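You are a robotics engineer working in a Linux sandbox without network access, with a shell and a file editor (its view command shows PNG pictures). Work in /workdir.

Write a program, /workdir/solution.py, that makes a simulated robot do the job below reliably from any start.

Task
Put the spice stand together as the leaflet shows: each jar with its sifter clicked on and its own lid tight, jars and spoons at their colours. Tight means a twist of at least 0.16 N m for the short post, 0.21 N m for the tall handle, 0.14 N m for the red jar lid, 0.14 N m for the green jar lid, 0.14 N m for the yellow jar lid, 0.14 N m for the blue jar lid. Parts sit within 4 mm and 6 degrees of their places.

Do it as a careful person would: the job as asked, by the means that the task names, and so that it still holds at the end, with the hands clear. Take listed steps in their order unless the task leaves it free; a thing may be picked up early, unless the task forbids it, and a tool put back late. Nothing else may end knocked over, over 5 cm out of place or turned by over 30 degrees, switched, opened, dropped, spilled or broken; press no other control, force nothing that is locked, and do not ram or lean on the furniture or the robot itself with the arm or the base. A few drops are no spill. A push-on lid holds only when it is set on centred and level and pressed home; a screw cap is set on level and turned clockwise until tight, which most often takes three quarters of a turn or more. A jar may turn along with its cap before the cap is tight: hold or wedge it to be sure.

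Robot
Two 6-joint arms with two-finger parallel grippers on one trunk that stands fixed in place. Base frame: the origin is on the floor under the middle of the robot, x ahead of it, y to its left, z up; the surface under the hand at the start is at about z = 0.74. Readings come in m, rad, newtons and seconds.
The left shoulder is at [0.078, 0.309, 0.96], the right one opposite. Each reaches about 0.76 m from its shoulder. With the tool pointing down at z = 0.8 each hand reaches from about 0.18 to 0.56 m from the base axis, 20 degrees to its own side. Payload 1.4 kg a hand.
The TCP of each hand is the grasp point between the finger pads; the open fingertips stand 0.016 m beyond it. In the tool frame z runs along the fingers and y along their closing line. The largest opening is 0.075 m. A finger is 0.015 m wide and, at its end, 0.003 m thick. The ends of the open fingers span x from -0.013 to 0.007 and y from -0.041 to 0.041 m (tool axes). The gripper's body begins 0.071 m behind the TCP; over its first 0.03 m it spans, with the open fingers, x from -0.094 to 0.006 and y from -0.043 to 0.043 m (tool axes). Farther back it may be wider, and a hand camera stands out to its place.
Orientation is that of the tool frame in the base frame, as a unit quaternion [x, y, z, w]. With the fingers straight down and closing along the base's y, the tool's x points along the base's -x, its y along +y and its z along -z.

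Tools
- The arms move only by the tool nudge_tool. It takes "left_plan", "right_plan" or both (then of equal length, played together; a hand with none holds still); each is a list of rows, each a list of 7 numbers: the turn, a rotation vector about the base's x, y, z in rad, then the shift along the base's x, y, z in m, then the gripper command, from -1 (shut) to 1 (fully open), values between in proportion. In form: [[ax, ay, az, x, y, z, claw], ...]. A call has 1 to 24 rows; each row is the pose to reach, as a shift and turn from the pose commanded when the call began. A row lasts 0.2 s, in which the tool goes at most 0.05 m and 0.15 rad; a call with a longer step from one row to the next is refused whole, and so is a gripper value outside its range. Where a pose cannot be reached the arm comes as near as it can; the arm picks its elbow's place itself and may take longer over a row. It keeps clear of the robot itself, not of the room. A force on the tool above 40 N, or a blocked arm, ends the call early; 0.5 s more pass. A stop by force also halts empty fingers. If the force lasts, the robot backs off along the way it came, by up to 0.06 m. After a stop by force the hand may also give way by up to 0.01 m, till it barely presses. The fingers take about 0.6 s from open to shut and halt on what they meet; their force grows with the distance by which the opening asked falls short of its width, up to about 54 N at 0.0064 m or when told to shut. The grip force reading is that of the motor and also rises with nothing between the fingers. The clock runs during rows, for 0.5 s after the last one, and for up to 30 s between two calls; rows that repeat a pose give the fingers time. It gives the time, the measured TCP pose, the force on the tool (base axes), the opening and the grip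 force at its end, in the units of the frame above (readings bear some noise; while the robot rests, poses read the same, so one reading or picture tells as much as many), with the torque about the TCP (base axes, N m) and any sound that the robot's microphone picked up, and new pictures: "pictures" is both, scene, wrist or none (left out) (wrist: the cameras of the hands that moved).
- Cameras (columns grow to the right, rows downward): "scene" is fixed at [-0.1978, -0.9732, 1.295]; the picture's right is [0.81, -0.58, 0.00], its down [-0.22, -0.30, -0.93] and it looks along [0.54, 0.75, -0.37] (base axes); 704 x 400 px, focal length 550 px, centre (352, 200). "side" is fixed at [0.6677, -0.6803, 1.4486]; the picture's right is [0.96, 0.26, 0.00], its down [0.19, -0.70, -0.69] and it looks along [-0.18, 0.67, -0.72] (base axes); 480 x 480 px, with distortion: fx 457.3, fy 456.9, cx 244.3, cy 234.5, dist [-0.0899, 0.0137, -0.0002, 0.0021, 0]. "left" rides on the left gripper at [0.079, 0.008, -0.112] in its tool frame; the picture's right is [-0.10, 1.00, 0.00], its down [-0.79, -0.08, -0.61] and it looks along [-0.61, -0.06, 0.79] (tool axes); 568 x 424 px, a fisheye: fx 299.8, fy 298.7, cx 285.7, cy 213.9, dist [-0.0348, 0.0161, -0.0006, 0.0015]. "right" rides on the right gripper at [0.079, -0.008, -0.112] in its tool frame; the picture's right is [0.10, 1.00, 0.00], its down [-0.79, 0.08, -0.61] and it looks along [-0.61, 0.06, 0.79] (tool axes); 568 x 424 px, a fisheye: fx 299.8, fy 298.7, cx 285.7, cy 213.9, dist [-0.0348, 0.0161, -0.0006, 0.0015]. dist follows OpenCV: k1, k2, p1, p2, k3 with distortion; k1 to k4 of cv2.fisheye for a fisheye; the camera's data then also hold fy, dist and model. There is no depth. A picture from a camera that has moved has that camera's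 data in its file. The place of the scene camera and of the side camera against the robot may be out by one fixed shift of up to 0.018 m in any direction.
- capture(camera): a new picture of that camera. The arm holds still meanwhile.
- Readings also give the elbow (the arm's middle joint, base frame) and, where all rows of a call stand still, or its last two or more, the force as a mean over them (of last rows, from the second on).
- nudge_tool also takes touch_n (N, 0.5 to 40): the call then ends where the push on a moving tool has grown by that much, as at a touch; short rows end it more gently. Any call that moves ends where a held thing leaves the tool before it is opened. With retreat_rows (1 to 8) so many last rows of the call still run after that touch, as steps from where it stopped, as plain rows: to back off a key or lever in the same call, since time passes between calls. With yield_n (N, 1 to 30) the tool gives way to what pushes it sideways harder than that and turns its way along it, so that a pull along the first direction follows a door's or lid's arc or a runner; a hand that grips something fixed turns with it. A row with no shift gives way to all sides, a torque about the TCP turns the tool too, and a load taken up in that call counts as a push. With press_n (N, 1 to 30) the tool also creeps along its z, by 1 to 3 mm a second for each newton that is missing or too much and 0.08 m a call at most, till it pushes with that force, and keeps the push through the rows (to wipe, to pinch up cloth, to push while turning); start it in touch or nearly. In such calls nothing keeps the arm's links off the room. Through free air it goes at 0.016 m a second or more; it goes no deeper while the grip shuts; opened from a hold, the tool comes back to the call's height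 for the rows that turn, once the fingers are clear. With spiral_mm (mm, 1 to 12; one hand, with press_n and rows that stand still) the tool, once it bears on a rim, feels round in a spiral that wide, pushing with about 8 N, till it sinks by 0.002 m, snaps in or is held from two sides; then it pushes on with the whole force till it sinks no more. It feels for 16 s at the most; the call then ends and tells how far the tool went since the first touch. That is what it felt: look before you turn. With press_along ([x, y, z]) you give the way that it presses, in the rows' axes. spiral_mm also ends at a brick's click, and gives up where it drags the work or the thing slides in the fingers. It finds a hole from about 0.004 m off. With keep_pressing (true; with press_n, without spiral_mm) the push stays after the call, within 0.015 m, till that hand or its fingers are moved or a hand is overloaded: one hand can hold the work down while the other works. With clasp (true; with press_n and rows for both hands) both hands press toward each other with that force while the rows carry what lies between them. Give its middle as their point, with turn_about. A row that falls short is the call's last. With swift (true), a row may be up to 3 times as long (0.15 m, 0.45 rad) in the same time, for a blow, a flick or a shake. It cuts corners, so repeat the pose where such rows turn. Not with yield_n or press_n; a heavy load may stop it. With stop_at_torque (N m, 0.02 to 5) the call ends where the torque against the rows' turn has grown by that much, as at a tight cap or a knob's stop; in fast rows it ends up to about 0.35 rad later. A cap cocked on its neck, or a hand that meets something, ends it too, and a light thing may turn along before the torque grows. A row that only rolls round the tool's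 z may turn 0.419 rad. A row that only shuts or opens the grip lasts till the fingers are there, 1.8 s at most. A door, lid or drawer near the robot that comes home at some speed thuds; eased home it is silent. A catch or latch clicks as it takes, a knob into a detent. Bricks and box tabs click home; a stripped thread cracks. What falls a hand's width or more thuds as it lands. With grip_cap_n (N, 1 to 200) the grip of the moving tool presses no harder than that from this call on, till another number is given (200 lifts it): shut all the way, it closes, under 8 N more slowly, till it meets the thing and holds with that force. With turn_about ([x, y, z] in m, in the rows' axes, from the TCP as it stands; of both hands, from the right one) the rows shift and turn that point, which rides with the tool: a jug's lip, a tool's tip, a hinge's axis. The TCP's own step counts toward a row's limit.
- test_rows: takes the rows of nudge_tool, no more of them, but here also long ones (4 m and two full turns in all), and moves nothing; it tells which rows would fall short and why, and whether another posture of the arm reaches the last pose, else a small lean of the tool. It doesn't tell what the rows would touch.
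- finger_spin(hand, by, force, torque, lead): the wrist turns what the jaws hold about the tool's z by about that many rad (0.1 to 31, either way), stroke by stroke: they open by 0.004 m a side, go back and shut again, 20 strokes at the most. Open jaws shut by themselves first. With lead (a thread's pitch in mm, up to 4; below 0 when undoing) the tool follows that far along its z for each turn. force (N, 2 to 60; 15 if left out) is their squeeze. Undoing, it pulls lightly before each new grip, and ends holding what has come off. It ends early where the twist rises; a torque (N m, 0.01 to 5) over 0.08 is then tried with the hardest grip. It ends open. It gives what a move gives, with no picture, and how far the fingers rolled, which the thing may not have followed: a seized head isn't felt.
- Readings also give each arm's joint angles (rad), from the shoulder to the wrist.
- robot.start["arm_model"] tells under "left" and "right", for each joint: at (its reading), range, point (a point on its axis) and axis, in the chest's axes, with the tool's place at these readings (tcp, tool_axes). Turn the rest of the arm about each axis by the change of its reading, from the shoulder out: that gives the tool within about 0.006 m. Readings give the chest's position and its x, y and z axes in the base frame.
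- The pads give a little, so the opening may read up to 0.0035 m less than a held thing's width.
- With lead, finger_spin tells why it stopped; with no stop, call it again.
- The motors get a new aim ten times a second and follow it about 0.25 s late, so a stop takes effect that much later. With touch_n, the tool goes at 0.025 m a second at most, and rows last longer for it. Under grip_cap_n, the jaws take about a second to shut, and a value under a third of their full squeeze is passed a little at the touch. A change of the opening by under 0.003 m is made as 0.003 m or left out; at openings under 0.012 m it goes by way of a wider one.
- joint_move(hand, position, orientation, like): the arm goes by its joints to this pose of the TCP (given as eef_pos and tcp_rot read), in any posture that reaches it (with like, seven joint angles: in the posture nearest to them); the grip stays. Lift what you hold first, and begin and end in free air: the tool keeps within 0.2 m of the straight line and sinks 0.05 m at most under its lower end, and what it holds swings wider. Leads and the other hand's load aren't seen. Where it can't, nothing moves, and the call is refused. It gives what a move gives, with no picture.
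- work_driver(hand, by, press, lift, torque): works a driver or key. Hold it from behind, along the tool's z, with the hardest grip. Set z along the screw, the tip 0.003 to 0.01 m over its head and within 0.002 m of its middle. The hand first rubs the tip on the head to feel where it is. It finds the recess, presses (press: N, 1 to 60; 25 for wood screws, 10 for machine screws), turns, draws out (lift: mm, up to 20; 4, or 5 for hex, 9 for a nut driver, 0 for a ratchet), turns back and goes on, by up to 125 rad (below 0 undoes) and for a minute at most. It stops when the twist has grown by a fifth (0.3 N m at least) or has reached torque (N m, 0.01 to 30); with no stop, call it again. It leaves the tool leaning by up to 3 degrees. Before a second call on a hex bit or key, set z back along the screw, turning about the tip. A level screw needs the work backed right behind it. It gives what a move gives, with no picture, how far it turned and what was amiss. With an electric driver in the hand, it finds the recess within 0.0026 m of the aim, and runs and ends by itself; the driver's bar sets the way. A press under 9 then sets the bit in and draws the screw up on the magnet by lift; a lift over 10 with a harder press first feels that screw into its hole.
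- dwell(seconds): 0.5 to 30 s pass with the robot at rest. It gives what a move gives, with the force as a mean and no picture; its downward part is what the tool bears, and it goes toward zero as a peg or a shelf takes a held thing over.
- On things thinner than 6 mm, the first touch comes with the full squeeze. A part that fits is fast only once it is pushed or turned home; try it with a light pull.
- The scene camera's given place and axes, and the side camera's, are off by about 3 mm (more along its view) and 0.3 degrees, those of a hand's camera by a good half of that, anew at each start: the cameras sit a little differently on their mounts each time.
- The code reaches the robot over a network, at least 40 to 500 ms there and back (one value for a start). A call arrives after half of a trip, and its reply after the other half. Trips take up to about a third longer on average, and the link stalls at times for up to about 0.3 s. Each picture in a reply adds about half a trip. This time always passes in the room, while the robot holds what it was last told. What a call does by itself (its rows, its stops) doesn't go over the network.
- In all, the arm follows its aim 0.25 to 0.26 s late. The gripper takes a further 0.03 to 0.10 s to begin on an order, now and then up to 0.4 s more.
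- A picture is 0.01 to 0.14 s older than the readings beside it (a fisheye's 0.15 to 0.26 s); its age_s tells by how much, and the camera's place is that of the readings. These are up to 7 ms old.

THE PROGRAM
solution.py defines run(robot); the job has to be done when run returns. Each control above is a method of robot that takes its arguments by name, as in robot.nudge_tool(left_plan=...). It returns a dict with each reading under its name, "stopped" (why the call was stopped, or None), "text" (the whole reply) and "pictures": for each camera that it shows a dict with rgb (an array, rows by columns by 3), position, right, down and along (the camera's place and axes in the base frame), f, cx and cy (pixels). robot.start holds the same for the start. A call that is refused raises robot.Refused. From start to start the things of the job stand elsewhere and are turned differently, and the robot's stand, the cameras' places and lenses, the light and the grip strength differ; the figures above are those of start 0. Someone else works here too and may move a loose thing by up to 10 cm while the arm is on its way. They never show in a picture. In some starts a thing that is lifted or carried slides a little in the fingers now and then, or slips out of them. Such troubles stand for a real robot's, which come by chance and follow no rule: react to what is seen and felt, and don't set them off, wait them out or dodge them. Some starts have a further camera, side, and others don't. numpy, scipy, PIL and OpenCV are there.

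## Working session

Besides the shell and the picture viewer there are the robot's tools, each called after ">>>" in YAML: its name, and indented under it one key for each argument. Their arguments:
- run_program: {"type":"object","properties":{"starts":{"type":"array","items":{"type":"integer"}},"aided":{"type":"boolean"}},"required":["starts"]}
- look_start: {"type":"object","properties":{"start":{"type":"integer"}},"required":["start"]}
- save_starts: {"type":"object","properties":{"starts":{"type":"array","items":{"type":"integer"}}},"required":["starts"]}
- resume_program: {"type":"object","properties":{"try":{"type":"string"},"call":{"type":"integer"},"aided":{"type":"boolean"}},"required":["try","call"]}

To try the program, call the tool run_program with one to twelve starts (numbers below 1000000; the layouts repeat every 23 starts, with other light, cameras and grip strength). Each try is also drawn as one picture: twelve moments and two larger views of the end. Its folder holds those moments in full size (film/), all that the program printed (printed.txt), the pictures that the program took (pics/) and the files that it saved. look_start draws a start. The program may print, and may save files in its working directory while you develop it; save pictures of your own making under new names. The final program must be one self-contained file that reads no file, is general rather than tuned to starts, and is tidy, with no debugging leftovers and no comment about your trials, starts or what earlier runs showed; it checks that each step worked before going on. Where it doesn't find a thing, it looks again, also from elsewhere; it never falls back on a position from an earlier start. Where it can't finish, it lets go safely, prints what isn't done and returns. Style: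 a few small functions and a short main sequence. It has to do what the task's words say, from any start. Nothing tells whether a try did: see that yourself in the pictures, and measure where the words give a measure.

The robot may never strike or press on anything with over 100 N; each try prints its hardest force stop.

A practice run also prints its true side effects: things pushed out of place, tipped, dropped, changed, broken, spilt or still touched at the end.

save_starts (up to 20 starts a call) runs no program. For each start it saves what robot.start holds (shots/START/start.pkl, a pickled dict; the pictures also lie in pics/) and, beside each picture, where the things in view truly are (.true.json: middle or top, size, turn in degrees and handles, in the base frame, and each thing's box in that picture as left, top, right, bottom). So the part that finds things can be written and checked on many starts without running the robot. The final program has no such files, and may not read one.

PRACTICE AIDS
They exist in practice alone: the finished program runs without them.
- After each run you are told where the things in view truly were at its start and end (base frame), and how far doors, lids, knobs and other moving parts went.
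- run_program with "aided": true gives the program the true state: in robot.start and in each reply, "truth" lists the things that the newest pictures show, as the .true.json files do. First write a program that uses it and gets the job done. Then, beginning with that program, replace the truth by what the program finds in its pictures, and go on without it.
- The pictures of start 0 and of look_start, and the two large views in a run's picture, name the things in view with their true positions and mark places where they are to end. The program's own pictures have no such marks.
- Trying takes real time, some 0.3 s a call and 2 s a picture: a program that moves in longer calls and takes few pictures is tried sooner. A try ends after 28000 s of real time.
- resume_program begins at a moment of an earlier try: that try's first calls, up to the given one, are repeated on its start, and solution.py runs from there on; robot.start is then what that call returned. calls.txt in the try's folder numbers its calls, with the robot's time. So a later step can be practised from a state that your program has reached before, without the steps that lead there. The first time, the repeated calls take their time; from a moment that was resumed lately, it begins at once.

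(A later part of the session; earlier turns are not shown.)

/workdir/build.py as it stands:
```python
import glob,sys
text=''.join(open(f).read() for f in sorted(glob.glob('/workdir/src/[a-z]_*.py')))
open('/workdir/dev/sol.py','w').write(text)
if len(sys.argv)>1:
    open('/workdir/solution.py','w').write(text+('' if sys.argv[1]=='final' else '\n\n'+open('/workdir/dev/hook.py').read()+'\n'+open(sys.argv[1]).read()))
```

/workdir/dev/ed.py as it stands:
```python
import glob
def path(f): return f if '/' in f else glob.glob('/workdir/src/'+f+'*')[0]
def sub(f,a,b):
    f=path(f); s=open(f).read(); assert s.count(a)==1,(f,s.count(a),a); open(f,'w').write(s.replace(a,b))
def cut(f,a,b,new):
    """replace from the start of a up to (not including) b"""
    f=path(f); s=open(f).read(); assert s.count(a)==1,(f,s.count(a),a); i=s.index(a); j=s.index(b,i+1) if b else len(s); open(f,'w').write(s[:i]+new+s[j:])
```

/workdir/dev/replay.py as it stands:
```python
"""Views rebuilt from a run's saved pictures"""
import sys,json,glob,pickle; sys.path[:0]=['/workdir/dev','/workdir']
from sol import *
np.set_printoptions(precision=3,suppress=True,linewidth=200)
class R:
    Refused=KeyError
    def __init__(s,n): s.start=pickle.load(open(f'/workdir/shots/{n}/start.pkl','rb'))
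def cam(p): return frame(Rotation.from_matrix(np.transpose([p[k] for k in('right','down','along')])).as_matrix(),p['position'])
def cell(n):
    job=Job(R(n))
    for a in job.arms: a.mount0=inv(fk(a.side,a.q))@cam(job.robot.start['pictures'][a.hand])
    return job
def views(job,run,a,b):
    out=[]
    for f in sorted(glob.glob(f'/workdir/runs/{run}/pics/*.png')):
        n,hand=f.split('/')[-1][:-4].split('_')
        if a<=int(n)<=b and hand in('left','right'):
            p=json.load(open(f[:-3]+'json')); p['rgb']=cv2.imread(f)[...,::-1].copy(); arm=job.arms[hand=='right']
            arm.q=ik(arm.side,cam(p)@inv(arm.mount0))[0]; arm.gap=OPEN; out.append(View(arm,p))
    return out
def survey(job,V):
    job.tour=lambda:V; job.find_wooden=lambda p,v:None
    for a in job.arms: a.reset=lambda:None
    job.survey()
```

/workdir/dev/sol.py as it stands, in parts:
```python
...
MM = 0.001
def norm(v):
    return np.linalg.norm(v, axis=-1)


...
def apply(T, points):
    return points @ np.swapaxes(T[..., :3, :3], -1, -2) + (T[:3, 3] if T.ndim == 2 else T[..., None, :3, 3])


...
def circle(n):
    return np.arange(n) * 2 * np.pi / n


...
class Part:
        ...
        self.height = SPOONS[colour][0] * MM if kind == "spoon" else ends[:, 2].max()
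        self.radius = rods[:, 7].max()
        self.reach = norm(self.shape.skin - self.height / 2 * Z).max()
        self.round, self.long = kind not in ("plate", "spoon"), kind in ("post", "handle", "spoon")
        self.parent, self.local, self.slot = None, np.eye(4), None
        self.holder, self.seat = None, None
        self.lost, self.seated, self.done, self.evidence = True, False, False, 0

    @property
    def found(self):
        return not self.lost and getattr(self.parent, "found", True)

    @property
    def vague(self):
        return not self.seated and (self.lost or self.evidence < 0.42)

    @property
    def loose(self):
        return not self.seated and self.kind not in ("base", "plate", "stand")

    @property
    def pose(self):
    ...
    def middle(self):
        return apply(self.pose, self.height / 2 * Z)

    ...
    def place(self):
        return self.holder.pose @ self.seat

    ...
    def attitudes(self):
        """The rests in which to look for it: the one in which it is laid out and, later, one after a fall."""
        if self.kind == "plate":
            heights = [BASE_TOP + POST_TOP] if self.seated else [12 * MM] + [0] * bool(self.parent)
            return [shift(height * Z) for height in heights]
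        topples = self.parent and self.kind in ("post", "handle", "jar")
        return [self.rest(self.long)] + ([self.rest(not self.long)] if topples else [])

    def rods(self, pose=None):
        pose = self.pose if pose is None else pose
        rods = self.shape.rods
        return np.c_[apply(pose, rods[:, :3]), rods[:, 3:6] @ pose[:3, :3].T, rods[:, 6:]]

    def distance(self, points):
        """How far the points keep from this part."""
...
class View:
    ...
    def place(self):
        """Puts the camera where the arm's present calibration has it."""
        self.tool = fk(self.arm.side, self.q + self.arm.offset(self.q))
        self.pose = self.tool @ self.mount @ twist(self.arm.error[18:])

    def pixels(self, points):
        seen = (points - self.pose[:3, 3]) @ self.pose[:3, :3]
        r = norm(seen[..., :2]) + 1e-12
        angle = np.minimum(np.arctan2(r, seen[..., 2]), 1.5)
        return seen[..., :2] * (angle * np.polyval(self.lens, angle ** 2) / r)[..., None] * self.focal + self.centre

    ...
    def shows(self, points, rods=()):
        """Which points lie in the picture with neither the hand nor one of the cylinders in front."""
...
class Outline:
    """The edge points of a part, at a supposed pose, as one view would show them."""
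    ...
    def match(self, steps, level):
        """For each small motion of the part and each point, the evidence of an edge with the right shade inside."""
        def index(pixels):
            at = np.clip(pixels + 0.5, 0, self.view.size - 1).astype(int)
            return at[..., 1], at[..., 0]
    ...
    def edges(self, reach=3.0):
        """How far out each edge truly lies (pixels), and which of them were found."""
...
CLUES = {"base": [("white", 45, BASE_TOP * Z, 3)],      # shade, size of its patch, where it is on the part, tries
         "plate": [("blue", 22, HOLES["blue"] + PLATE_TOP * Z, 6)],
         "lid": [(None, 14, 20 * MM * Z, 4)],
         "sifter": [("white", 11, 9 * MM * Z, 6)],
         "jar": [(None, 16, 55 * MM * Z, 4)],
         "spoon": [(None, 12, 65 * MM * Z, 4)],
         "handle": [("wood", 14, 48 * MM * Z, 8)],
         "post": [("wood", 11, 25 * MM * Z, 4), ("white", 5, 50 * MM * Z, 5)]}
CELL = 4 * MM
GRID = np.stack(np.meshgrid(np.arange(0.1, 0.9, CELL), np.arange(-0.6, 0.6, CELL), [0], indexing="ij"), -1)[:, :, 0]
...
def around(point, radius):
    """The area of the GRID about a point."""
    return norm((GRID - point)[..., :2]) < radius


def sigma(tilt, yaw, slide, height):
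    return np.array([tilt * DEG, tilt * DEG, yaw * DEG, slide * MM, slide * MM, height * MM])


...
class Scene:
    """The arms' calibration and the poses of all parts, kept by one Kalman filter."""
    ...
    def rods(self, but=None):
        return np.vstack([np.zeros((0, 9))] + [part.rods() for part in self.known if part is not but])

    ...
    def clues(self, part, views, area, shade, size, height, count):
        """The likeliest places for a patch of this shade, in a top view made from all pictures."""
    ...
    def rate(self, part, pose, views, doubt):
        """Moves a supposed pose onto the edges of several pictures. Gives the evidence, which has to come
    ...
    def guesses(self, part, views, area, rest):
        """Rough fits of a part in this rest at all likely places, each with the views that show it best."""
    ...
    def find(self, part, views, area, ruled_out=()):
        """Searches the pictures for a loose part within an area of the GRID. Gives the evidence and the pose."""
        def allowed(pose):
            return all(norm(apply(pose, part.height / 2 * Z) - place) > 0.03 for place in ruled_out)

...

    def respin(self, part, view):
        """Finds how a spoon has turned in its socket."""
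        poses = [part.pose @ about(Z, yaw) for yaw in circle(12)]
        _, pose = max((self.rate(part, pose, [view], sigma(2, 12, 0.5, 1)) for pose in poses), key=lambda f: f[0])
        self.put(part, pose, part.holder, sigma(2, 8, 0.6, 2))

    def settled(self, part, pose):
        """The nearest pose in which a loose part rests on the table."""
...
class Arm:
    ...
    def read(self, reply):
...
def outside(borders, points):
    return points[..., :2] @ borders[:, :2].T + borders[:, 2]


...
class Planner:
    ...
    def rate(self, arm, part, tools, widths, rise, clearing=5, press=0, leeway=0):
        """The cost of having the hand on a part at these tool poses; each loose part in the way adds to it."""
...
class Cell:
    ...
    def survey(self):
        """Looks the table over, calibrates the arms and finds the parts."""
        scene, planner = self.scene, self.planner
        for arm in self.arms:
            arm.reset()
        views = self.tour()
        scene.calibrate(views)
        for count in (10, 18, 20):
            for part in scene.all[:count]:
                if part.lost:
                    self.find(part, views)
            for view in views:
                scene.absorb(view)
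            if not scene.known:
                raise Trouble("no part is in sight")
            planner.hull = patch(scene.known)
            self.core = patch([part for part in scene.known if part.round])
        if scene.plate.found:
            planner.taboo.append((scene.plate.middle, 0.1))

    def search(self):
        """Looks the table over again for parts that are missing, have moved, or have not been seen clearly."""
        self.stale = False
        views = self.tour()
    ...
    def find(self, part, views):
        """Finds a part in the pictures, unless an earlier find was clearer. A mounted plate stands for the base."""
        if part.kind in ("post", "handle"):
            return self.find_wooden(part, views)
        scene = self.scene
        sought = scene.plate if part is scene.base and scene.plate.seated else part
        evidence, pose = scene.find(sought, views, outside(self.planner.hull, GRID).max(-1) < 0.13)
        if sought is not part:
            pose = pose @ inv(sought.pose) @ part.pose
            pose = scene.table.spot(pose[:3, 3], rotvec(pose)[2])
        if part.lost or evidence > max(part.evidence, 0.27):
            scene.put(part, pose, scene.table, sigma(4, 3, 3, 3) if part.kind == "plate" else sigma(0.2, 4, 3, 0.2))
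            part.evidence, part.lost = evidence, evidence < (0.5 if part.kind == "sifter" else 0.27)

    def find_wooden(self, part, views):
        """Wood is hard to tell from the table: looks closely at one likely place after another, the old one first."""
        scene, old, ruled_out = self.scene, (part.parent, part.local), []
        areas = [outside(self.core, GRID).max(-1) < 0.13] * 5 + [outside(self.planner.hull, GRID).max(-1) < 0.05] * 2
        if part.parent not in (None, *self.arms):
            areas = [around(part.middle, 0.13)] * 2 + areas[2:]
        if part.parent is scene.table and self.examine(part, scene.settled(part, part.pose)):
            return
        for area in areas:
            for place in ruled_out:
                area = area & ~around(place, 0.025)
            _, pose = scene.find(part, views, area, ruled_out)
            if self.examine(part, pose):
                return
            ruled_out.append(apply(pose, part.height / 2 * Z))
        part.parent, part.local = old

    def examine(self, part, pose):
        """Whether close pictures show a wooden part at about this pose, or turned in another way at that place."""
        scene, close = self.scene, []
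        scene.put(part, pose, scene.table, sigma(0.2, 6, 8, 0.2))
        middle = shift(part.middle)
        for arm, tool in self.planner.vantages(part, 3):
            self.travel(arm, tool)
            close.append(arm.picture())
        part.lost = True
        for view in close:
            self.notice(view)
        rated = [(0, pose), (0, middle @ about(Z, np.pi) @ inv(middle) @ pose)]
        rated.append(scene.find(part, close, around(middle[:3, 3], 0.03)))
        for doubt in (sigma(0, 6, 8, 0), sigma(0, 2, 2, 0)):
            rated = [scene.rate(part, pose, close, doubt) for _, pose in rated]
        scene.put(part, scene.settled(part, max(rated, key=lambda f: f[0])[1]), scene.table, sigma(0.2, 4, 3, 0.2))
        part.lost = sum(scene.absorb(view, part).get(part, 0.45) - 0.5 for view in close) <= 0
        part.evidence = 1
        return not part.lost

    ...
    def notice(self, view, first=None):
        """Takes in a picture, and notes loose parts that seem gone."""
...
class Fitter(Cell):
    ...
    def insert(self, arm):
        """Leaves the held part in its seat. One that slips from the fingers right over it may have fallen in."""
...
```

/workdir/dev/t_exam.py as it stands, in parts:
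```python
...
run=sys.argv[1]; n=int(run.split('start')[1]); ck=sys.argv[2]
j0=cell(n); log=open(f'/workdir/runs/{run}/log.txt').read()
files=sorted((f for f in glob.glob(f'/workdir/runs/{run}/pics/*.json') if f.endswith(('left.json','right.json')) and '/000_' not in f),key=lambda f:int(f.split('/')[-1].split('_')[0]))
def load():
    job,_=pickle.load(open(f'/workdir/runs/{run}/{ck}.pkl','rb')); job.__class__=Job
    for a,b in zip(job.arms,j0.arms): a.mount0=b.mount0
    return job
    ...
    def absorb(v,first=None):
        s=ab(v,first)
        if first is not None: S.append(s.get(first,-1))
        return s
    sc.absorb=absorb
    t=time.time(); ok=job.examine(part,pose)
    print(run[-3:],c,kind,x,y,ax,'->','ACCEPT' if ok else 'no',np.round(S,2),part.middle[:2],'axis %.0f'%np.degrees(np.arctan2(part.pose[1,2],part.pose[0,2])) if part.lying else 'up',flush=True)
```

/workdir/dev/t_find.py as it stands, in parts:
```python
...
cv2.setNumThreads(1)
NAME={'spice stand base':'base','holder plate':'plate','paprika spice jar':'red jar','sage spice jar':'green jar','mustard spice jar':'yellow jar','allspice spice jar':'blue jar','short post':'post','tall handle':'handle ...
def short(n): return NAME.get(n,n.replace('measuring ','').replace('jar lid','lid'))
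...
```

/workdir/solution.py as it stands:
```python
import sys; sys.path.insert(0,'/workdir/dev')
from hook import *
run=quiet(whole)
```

```bash
cd /workdir && cat > /tmp/e2.py <<'EOF'
import sys; sys.path.insert(0,'/workdir/dev')
from ed import *
cut('d_','''        def allowed(pose):''','''    def respin(''','''        def merit(guess):
            evidence, pose, _ = guess
            new = all(norm(apply(pose, part.height / 2 * Z) - place) > 0.03 for place in ruled_out)
            return evidence * (new and not (part.wooden and self.overlaps(part, pose)))

        found = [guess for rest in part.attitudes() for guess in self.guesses(part, views, area, rest)]
        for doubt, keep in ((sigma(0, 6, 6, 0), 16), (sigma(0, 3, 2, 0), 8), (sigma(0, 1, 1, 0), 3)):
            doubt = doubt + sigma(3, 0, 0, 2) * (part.kind == "plate")
            found = sorted(found, key=merit, reverse=True)[:keep]
            found = [(*self.rate(part, self.settled(part, pose), near, doubt), near) for _, pose, near in found]
        evidence, pose, _ = max(found, key=merit)
        return evidence, self.settled(part, pose)

    def overlaps(self, part, pose):
        """Whether a part at this pose would reach into another."""
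        skin = apply(pose, part.shape.skin)
        return any(other.distance(skin).min() < -5 * MM for other in self.known
                   if other is not part and norm(other.middle - skin[0]) < other.reach + 2 * part.reach)

''')
sub('b_','''    @property
    def loose(self):''','''    @property
    def wooden(self):
        return self.kind in ("post", "handle")

    @property
    def loose(self):''')
sub('b_','''        topples = self.parent and self.kind in ("post", "handle", "jar")''','''        topples = self.parent and (self.wooden or self.kind == "jar")''')
sub('g_','''        if part.kind in ("post", "handle"):
            return self.find_wooden''','''        if part.wooden:
            return self.find_wooden''')
sub('g_','''        part.lost = sum(scene.absorb(view, part).get(part, 0.45) - 0.5 for view in close) <= 0
        part.evidence = 1
''','''        support = sum(scene.absorb(view, part).get(part, 0.42) - 0.52 for view in close)
        part.evidence, part.lost = 1, support <= 0 or scene.overlaps(part, part.pose)
''')
EOF
python3 /tmp/e2.py && python3 build.py && cat > dev/t_rank.py <<'EOF'
"""how many candidates find_wooden needs in the first tour"""
from replay import *
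import re
for run in sys.argv[1:]:
    n=int(run.split('start')[1]); j0=cell(n)
    job,_=pickle.load(open(glob.glob(f'/workdir/runs/{run}/ck_*s.pkl')[0],'rb')); job.__class__=Job
    for a,b in zip(job.arms,j0.arms): a.mount0=b.mount0
    log=open(f'/workdir/runs/{run}/log.txt').read(); N=int(re.search(r'find handle .* (\d+)\n',log)[1])
    num=sorted(int(f.split('/')[-1].split('_')[0]) for f in glob.glob(f'/workdir/runs/{run}/pics/*.png') if '/000_' not in f)
    V=views(job,run,1,num[N-1]); sc=job.scene; out=[]
    T=[t for f in glob.glob(f'/workdir/shots/{n}/pics/*.true.json') for t in (lambda j:j if isinstance(j,list) else j['things'])(json.load(open(f)))]
    for part,name in ((sc.post,'short post'),(sc.handle,'tall handle')):
        true=np.array(next(t['centre'] for t in T if t['name']==name))
        sc.post.lost=sc.handle.lost=True; sc.handle.lost=part is sc.handle; keep=part.parent; part.parent=None
        for filt in (0,1):
            sc.overlaps=(lambda *a:False) if not filt else Scene.overlaps.__get__(sc)
            area=outside(job.core,GRID).max(-1)<.13; ro=[]
            for k in range(7):
                e,pose=sc.find(part,V,area,ro); m=apply(pose,part.height/2*Z)
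                if norm((m-true)[:2])<.04: break
                ro.append(m); area=area&~around(m,.025)
            else: k=9
            out.append('%s%d:%d'%(part.kind[0],filt,k))
        part.parent=keep
    print(run,*out,flush=True)
EOF
cd dev; python3 - <<'EOF'
import json
j=json.load(open('/workdir/shots/103/pics/000_scene.true.json')); print(type(j), (j if isinstance(j,list) else list(j.items()))[0])
EOF
export OMP_NUM_THREADS=1 OPENBLAS_NUM_THREADS=1; (python3 t_rank.py 046_start{93,94,96,99,100,103} > /tmp/r1.txt 2>&1 &); python3 t_rank.py 046_start{104,105,106,107,110,113} > /tmp/r2.txt 2>&1; sleep 60; cat /tmp/r1.txt /tmp/r2.txt
```

```text
<class 'dict'> ('time_s', 0.0)
046_start93 p0:1 p1:1 h0:0 h1:0
046_start94 p0:1 p1:1 h0:0 h1:0
046_start96 p0:0 p1:0 h0:0 h1:0
046_start99 p0:0 p1:0 h0:0 h1:0
046_start100 p0:0 p1:0 h0:0 h1:0
046_start103 p0:9 p1:9 h0:0 h1:0
046_start104 p0:0 p1:0 h0:0 h1:0
046_start105 p0:0 p1:0 h0:0 h1:0
046_start106 p0:0 p1:0 h0:0 h1:0
046_start107 p0:0 p1:0 h0:0 h1:0
046_start110 p0:4 p1:4 h0:0 h1:0
046_start113 p0:0 p1:0 h0:0 h1:0
```

```bash
cd /workdir && grep -v "  look\|  settle\|push\|  grip\|wander" runs/046_start103/log.txt | sed -n 8,40p | cut -c1-160; cat > /tmp/v.py <<'EOF'
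import sys; sys.path.insert(0,'/workdir/dev')
from replay import *
import re
run='046_start103'; j0=cell(103)
job,_=pickle.load(open(glob.glob(f'/workdir/runs/{run}/ck_*s.pkl')[0],'rb'))
for a,b in zip(job.arms,j0.arms): a.mount0=b.mount0
num=sorted(int(f.split('/')[-1].split('_')[0]) for f in glob.glob(f'/workdir/runs/{run}/pics/*.png') if '/000_' not in f)
V=views(job,run,1,num[15]); P=np.array([[.646,.113,.753]]); out=[]
for v in V:
    u=v.pixels(P)[0]; im=cv2.copyMakeBorder(v.rgb[...,::-1],60,60,60,60,0)
    c=cv2.getRectSubPix(im,(100,100),tuple((np.clip(u,0,v.size)+60).tolist())); c=cv2.resize(c,None,fx=2.4,fy=2.4,interpolation=cv2.INTER_CUBIC)
    cv2.putText(c,'%.2f %d'%(norm(v.pose[:3,3]-P[0]),v.shows(P+.01*Z,job.scene.rods())[0]),(3,15),0,.5,(0,0,255),1); out.append(c)
cv2.imwrite('/workdir/pics/post103.jpg',np.vstack([np.hstack(out[k:k+4]) for k in range(0,16,4)]))
sc=job.scene; area=outside(job.core,GRID).max(-1)<.13
for sh,size,mark,count in CLUES['post']: print(sh,[p[:2].round(3).tolist() for p in sc.clues(sc.post,V,area,sh,size,.7535,12)])
EOF
python3 /tmp/v.py
```

```text
[46 111s]   find post 0.23 [0.741, 0.022] axis 133 16
[55 141s]   find post 0.24 [0.684, -0.052] axis 112 16
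[64 172s]   find post 0.23 [0.645, -0.116] axis 117 16
[72 199s]   find post 0.23 [0.204, 0.045] axis -63 16
[79 223s]   find post 0.20 [0.682, -0.103] axis -131 16
[90 259s]   find post 0.18 [0.699, -0.067] axis -48 16
[98 286s] SURVEY ['post'] base 0.50 plate 0.55 lid 0.80 lid 0.66 lid 0.74 lid 0.63 jar 0.43 jar 0.45 jar 0.40 jar 0.48 spoon 0.59 spoon 0.28 spoon 0.39 spoon 0.
[98 286s] CARRY l sifter h5 t-0 p0 i0 -> up [0.38, -0.08]
[121 330s] CARRY l sifter h5 t-0 p0 i0 -> up [0.27, 0.11]
[143 369s] CARRY l handle h46 t53 p34 i0 -> lying [0.65, 0.12]
[166 409s] CARRY l base h23 t15 p15 i0 -> up [0.42, 0.06]
[182 445s] SEARCH
[218 518s]   find blue jar 0.56 [0.682, -0.012] up 16
[218 518s]   find yellow spoon 0.32 [0.287, 0.243] axis 151 16
[218 518s]   find blue spoon 0.46 [0.331, 0.262] axis -43 16
[218 518s]   find post 0.33 [0.625, 0.077] axis -45 16
[227 548s]   lost: []
[227 548s] CARRY l green lid PULL t-63 p62 i50 -> up [0.69, 0.08]
[245 594s] MOUNT post real 566 cpu 75 pics 106 moves 269 MB 217
[245 594s] CARRY l post h30 t-131 p41 i0 -> lying [0.31, 0.11]
[265 641s] MOVE l post h30 t-65 p25 i0 -> up [0.44, 0.06]
[380 916s] TROUBLE the post does not enter its seat
[384 920s] PUT AWAY post
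[395 939s] MOUNT post real 884 cpu 93 pics 138 moves 532 MB 267
[395 939s] SEARCH
[430 1010s]   find yellow spoon 0.30 [0.287, 0.243] axis 151 16
[430 1010s]   find post 0.23 [0.683, -0.052] axis 119 16
[438 1037s]   find post 0.22 [0.167, 0.092] up 16
[447 1066s]   find post 0.20 [0.196, 0.061] axis -46 16
[455 1094s]   find post 0.49 [0.281, 0.041] axis 36 16
[463 1121s]   lost: []
[463 1121s] MOVE l post h30 t-65 p25 i0 -> up [0.43, 0.06]
[497 1195s] CONFIRM post [-0.   0.3  6. ] tilt 0.2 
wood [[0.176, 0.068], [0.404, 0.34], [0.72, 0.016], [0.716, -0.068], [0.664, -0.124], [0.652, 0.1], [0.604, -0.184], [0.58, 0.012], [0.492, -0.268], [0.28, 0.212], [0.828, 0.044], [0.636, 0.12]]
white [[0.54, 0.356], [0.748, 0.14], [0.812, 0.072], [0.684, -0.208], [0.6, 0.292], [0.708, -0.176], [0.624, 0.268], [0.732, 0.16], [0.764, 0.12], [0.672, 0.216], [0.58, 0.312], [0.74, -0.14]]
```

View /workdir/pics/post103.jpg

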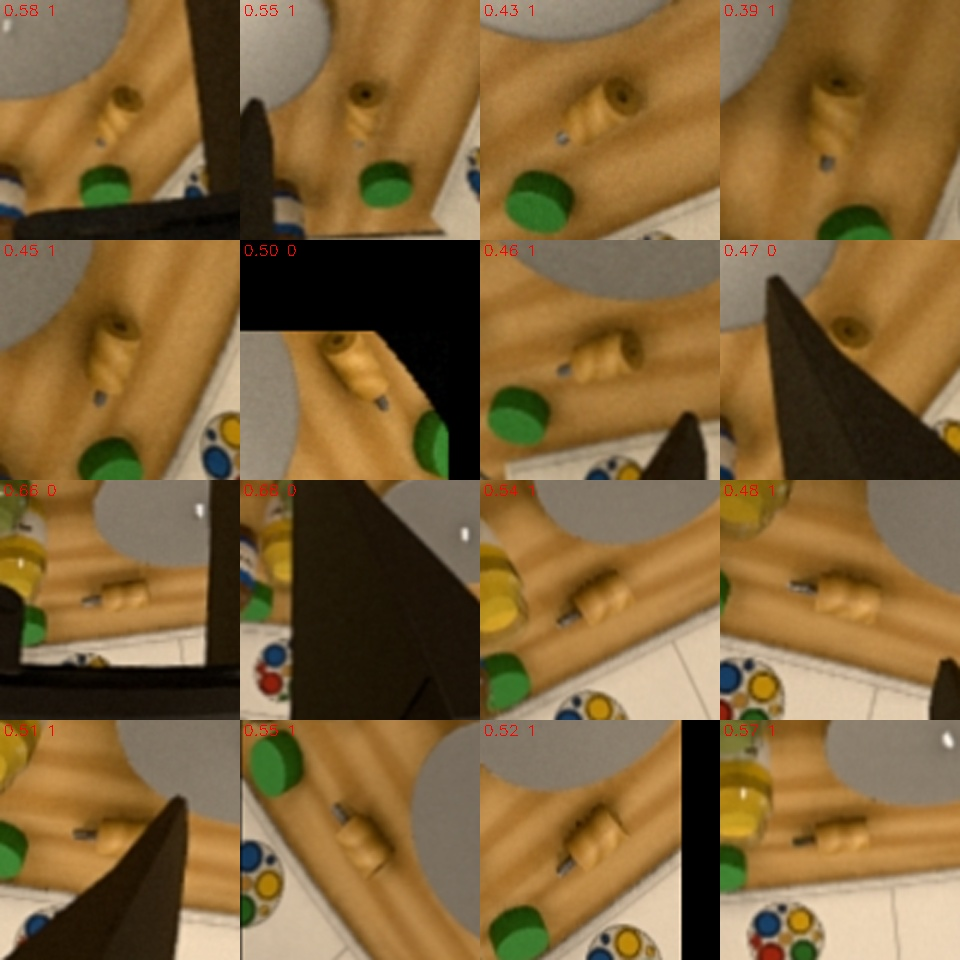

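```bash
cd /workdir && cat > /tmp/e3.py <<'EOF'
import sys; sys.path.insert(0,'/workdir/dev')
from ed import *
sub('g_','''        scene, old, ruled_out = self.scene, (part.parent, part.local), []''','''        scene, old, ruled_out, views = self.scene, (part.parent, part.local), [], list(views)''')
sub('g_','''self.examine(part, scene.settled(part, part.pose)):''','''self.examine(part, scene.settled(part, part.pose), views):''')
sub('g_','''            if self.examine(part, pose):''','''            if self.examine(part, pose, views):''')
sub('g_','''    def examine(self, part, pose):
        """Whether close pictures show a wooden part at about this pose, or turned in another way at that place."""''',
'''    def examine(self, part, pose, views):
        """Whether close pictures, which are added to the views, show a wooden part at about this place."""''')
sub('g_','''        part.lost = True
        for view in close:
            self.notice(view)
''','''        part.lost = True
        views += close
        for view in close:
            self.notice(view)
''')
sub('g_','''            planner.taboo.append((scene.plate.middle, 0.1))
''','''            planner.taboo.append((scene.plate.middle, 0.1))
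        for _ in range(3):
            if any(part.vague for part in scene.all if part.kind != "spoon"):     # a spoon may lie under the plate
                self.search()
''')
EOF
python3 /tmp/e3.py && python3 build.py; sed -i 's/ok=job.examine(part,pose)/ok=job.examine(part,pose,[])/' dev/t_exam.py; cat > /tmp/v.py <<'EOF'
import sys; sys.path.insert(0,'/workdir/dev')
from replay import *
import re
run='046_start103'; j0=cell(103)
job,_=pickle.load(open(glob.glob(f'/workdir/runs/{run}/ck_*s.pkl')[0],'rb'))
for a,b in zip(job.arms,j0.arms): a.mount0=b.mount0
num=sorted(int(f.split('/')[-1].split('_')[0]) for f in glob.glob(f'/workdir/runs/{run}/pics/*.png') if '/000_' not in f)
V=views(job,run,1,num[36]); sc=job.scene; sc.post.parent=None
area=outside(job.core,GRID).max(-1)<.13; ro=[]
for k,m in enumerate([[0.741, 0.022],[0.684, -0.052],[0.645, -0.116],[0.204, 0.045],[0.682, -0.103],[0.699, -0.067]]):
    ro.append(np.r_[m,.75]); area=area&~around(ro[-1],.025)
    e,p=sc.find(sc.post,V[:16]+V[19:22+3*k],area,ro); print(k,round(e,2),apply(p,.03*Z))
print([(p.name,p.middle[:2].round(3).tolist(),round(p.evidence,2)) for p in sc.jars])
EOF
python3 /tmp/v.py; grep -h SURVEY runs/04[16]_start*/log.txt | sed 's/real.*//; s/\[[0-9]* [0-9]*s\] SURVEY//; s/lid/l/g; s/sifter/f/g; s/spoon/s/g; s/jar/j/g; s/ 0\././g'
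```

```text
0 0.22 [ 0.514 -0.264  0.753]
1 0.19 [0.196 0.061 0.754]
2 0.19 [ 0.688 -0.196  0.752]
3 0.19 [ 0.688 -0.196  0.752]
4 0.18 [ 0.688 -0.198  0.752]
5 0.19 [ 0.688 -0.198  0.752]
[('green jar', [0.535, -0.077], np.float64(0.43)), ('yellow jar', [0.595, -0.026], np.float64(0.45)), ('blue jar', [0.682, -0.012], np.float64(0.4)), ('red jar', [0.44, -0.107], np.float64(0.48))]
 [] base.47 plate.52 l.75 l.58 l.81 l.82 j.49 j.51 j.43 j.52 s.62 s.56 s.54 s.62 f.83 f.81 f.80 f.68 handle 1.00 post 1.00 
 [] base.64 plate.54 l.89 l.73 l.74 l.74 j.53 j.62 j.53 j.61 s.60 s.53 s.50 s.63 f.83 f.76 f.73 f.70 handle 1.00 post 1.00 
 [] base.65 plate.63 l.79 l.59 l.79 l.87 j.54 j.57 j.56 j.53 s.61 s.53 s.53 s.59 f.76 f.74 f.73 f.71 handle 1.00 post 1.00 
 [] base.48 plate.38 l.75 l.50 l.56 l.79 j.48 j.54 j.52 j.46 s.55 s.48 s.51 s.51 f.87 f.74 f.74 f.62 handle 1.00 post 1.00 
 [] base.61 plate.59 l.72 l.66 l.71 l.80 j.53 j.50 j.55 j.57 s.57 s.51 s.52 s.46 f.76 f.67 f.67 f.66 handle 1.00 post 1.00 
 [] base.55 plate.47 l.86 l.40 l.67 l.81 j.55 j.50 j.51 j.58 s.59 s.49 s.56 s.51 f.86 f.85 f.85 f.84 handle 1.00 post 1.00 
 [] base.59 plate.51 l.80 l.70 l.81 l.58 j.54 j.56 j.52 j.49 s.58 s.48 s.41 s.47 f.83 f.83 f.77 f.76 handle 1.00 post 1.00 
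 [] base.59 plate.57 l.56 l.45 l.56 l.63 j.37 j.42 j.36 j.40 s.52 s.45 s.37 s.38 f.86 f.78 f.59 f.86 handle 1.00 post 1.00 
 [] base.56 plate.47 l.85 l.31 l.70 l.80 j.44 j.49 j.51 j.40 s.54 s.52 s.53 s.47 f.74 f.71 f.55 f.54 handle 1.00 post 1.00 
 [] base.44 plate.52 l.51 l.46 l.70 l.70 j.43 j.50 j.42 j.36 s.54 s.46 s.49 s.54 f.77 f.72 f.68 f.64 handle 1.00 post 1.00 
 [] base.57 plate.48 l.74 l.60 l.67 l.84 j.45 j.50 j.44 j.52 s.56 s.47 s.47 s.53 f.84 f.77 f.74 f.72 handle 1.00 post 1.00 
 ['f'] base.58 plate.65 l.65 l.46 l.47 l.82 j.54 j.49 j.51 j.56 s.54 s.49 s.59 s.57 f.83 f.82 f.77 f.35 handle 1.00 post 1.00 
 [] base.52 plate.59 l.74 l.39 l.63 l.83 j.43 j.43 j.51 j.55 s.55 s.47 s.49 s.45 f.73 f.60 f.59 f.57 handle 1.00 post 1.00 
 ['post'] base.50 plate.55 l.80 l.66 l.74 l.63 j.43 j.45 j.40 j.48 s.59 s.28 s.39 s.59 f.78 f.76 f.75 f.67 handle 1.00 post.00 
 [] base.60 plate.57 l.88 l.67 l.79 l.83 j.50 j.58 j.52 j.53 s.55 s.48 s.49 s.50 f.73 f.72 f.70 f.55 handle 1.00 post 1.00 
 [] base.38 plate.43 l.68 l.42 l.55 l.61 j.37 j.40 j.45 j.47 s.54 s.47 s.46 s.55 f.87 f.84 f.79 f.72 handle 1.00 post 1.00 
 [] base.41 plate.46 l.78 l.47 l.72 l.80 j.47 j.57 j.50 j.48 s.59 s.52 s.51 s.64 f.81 f.75 f.70 f.62 handle 1.00 post 1.00 
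 [] base.48 plate.36 l.79 l.54 l.50 l.62 j.35 j.35 j.41 j.39 s.53 s.49 s.46 s.63 f.84 f.80 f.80 f.77 handle 1.00 post 1.00 
 [] base.44 plate.63 l.82 l.39 l.77 l.72 j.40 j.49 j.52 j.54 s.57 s.47 s.51 s.51 f.64 f.56 f.55 f.55 handle 1.00 post 1.00 
 ['blue s', 'f'] base.54 plate.59 l.87 l.63 l.79 l.72 j.58 j.57 j.53 j.51 s.57 s.42 s.07 s.55 f.77 f.75 f.67 f.31 handle 1.00 post 1.00 
 [] base.61 plate.51 l.87 l.66 l.86 l.86 j.52 j.57 j.57 j.53 s.61 s.54 s.53 s.62 f.79 f.77 f.75 f.75 handle 1.00 post 1.00 
 ['f'] base.43 plate.44 l.87 l.65 l.61 l.84 j.42 j.55 j.42 j.44 s.49 s.32 s.53 s.50 f.57 f.57 f.69 f.21 handle 1.00 post 1.00 
 [] base.59 plate.52 l.62 l.41 l.77 l.79 j.44 j.51 j.45 j.47 s.53 s.40 s.41 s.46 f.59 f.59 f.57 f.50 handle 1.00 post 1.00 
 [] base.46 plate.69 l.67 l.65 l.79 l.77 j.43 j.48 j.55 j.59 s.63 s.51 s.52 s.64 f.79 f.79 f.78 f.68 handle 1.00 post 1.00 
```

```bash
cd /workdir && cat > /tmp/v.py <<'EOF'
import sys; sys.path.insert(0,'/workdir/dev')
from replay import *
import re
run='046_start103'; j0=cell(103)
job,_=pickle.load(open(glob.glob(f'/workdir/runs/{run}/ck_*s.pkl')[0],'rb'))
for a,b in zip(job.arms,j0.arms): a.mount0=b.mount0
num=sorted(int(f.split('/')[-1].split('_')[0]) for f in glob.glob(f'/workdir/runs/{run}/pics/*.png') if '/000_' not in f)
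V=views(job,run,1,num[36]); sc=job.scene; sc.post.parent=None; p=sc.post
P=np.array([.645,.11,.753]); ims=[]
for W in (V[:16],V):
    e,pose=sc.find(p,W,around(P,.03)); print(len(W),e,apply(pose,.03*Z),np.degrees(np.arctan2(pose[1,2],pose[0,2])))
near=sorted((v for v in V if v.shows(P[None]+.01*Z,sc.rods())[0]),key=lambda v:norm(v.pose[:3,3]-P))[:8]
for v in near:
    u=v.pixels(P[None])[0]; o=Outline(v,p,pose,sc.rods(),40)
    z=3; cut=lambda im:cv2.resize(cv2.getRectSubPix(np.ascontiguousarray(im),(70,70),tuple(u.tolist())),None,fx=z,fy=z,interpolation=cv2.INTER_CUBIC)
    c=cut(v.rgb[...,::-1]); m=o.match(np.zeros((1,6)),1)[0]
    for q,g in zip(o.pixels,m): cv2.circle(c,tuple(((q-u+35)*z).astype(int).tolist()),1,(255,255,0) if g>.3 else (255,0,255),-1)
    cv2.putText(c,'%d %.2f e%.2f'%(V.index(v),norm(v.pose[:3,3]-P),m.mean()),(3,15),0,.5,(0,0,255),1)
    g=lambda a:cv2.cvtColor(cut(a.astype(np.uint8)),cv2.COLOR_GRAY2BGR)
    ims.append(np.vstack([c,g(v.shades[...,5]),g(2*norm(v.edges[1].astype(float)).clip(0,127))]))
cv2.imwrite('/workdir/pics/post103b.jpg',np.hstack(ims))
EOF
python3 /tmp/v.py
```

```text
16 0.2908636522889617 [0.647 0.107 0.752] -39.8985481481185
37 0.3177149444609068 [0.646 0.107 0.752] -42.12129375356923
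```

View /workdir/pics/post103b.jpg

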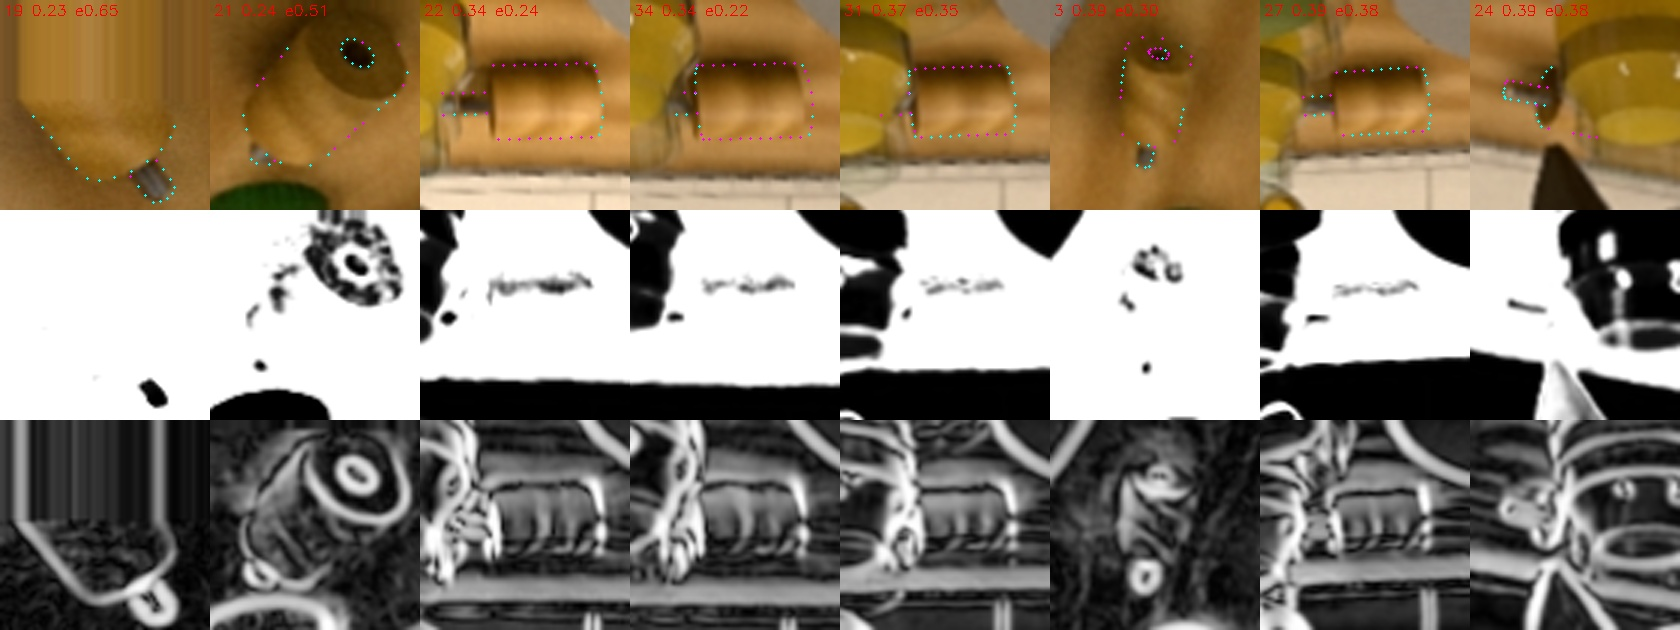

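```bash
cd /workdir && python3 - <<'EOF'
import sys; sys.path.insert(0,'/workdir/dev')
from ed import *
sub('d_','''"post": [("wood", 11, 25 * MM * Z, 4), ("white", 5, 50 * MM * Z, 5)]}''','''"post": [("wood", 11, 25 * MM * Z, 14), ("white", 5, 50 * MM * Z, 6)]}''')
sub('d_','''"handle": [("wood", 14, 48 * MM * Z, 8)],''','''"handle": [("wood", 14, 48 * MM * Z, 12)],''')
sub('g_','''            if any(part.vague for part in scene.all if part.kind != "spoon"):     # a spoon may lie under the plate
''','''            if any(part.lost for part in scene.all if part.kind not in ("spoon", "sifter")):
''')
EOF
python3 build.py; cd dev; sed -i 's/for filt in (0,1):/for filt in (1,):/; s/out.append(.%s%d:%d.%(part.kind\[0\],filt,k))/out.append("%s:%d e%.2f"%(part.kind[0],k,e))/' t_rank.py; ls ../shots | tr '\n' ' '; export OMP_NUM_THREADS=1 OPENBLAS_NUM_THREADS=1; (python3 t_rank.py 046_start{93,94,96,99,100,103} > /tmp/r1.txt 2>&1 &); time python3 t_rank.py 046_start{104,105,106,107,110,113} > /tmp/r2.txt 2>&1; sleep 30; cat /tmp/r1.txt /tmp/r2.txt
```

```text
0 1 10 100 103 104 105 106 107 11 110 113 12 13 14 15 16 17 18 19 2 20 21 22 23 24 25 26 27 28 29 3 30 31 32 33 34 35 36 37 38 39 4 5 6 7 8 9 93 94 96 99 046_start93 p:0 e0.28 h:0 e0.40
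046_start94 p:1 e0.20 h:0 e0.35
046_start96 p:0 e0.31 h:0 e0.33
046_start99 p:0 e0.33 h:0 e0.48
046_start100 p:0 e0.27 h:0 e0.33
046_start103 p:0 e0.29 h:0 e0.44
046_start104 p:0 e0.36 h:0 e0.42
046_start105 p:0 e0.28 h:0 e0.48
046_start106 p:0 e0.34 h:0 e0.41
046_start107 p:0 e0.38 h:0 e0.26
046_start110 p:5 e0.18 h:0 e0.45
046_start113 p:0 e0.42 h:0 e0.48
real	0m48.062s
user	0m47.554s
sys	0m0.228s
```

>>> save_starts:
  starts: [69,72,74,75,77,78,79,85,86,88,89,91]

```text
shots/69: start.pkl, pics/000_scene.true.json, pics/000_right.true.json, pics/000_left.true.json, pics/000_side.true.json
shots/72: start.pkl, pics/000_scene.true.json, pics/000_right.true.json, pics/000_left.true.json, pics/000_side.true.json
shots/74: start.pkl, pics/000_scene.true.json, pics/000_right.true.json, pics/000_left.true.json, pics/000_side.true.json
shots/75: start.pkl, pics/000_scene.true.json, pics/000_right.true.json, pics/000_left.true.json, pics/000_side.true.json
shots/77: start.pkl, pics/000_scene.true.json, pics/000_right.true.json, pics/000_left.true.json, pics/000_side.true.json
shots/78: start.pkl, pics/000_scene.true.json, pics/000_right.true.json, pics/000_left.true.json, pics/000_side.true.json
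shots/79: start.pkl, pics/000_scene.true.json, pics/000_right.true.json, pics/000_left.true.json, pics/000_side.true.json
shots/85: start.pkl, pics/000_scene.true.json, pics/000_right.true.json, pics/000_left.true.json, pics/000_side.true.json
shots/86: start.pkl, pics/000_scene.true.json, pics/000_right.true.json, pics/000_left.true.json, pics/000_side.true.json
shots/88: start.pkl, pics/000_scene.true.json, pics/000_right.true.json, pics/000_left.true.json, pics/000_side.true.json
shots/89: start.pkl, pics/000_scene.true.json, pics/000_right.true.json, pics/000_left.true.json, pics/000_side.true.json
shots/91: start.pkl, pics/000_scene.true.json, pics/000_right.true.json, pics/000_left.true.json, pics/000_side.true.json
```

```bash
cd /workdir; awk 'length>120{print FILENAME":"FNR}' src/*.py; wc -l src/*.py; cat dev/wrapper.py; cat build.py
```

```text
   141 src/a_geometry.py
   223 src/b_parts.py
   164 src/c_vision.py
   322 src/d_scene.py
   153 src/e_arm.py
   469 src/f_plan.py
   352 src/g_hands.py
   361 src/h_job.py
  2185 total
import sys; sys.path.insert(0,'/workdir/dev')
from hook import *
run=quiet(whole)
import glob,sys
text=''.join(open(f).read() for f in sorted(glob.glob('/workdir/src/[a-z]_*.py')))
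open('/workdir/dev/sol.py','w').write(text)
if len(sys.argv)>1:
    open('/workdir/solution.py','w').write(text+('' if sys.argv[1]=='final' else '\n\n'+open('/workdir/dev/hook.py').read()+'\n'+open(sys.argv[1]).read()))
```

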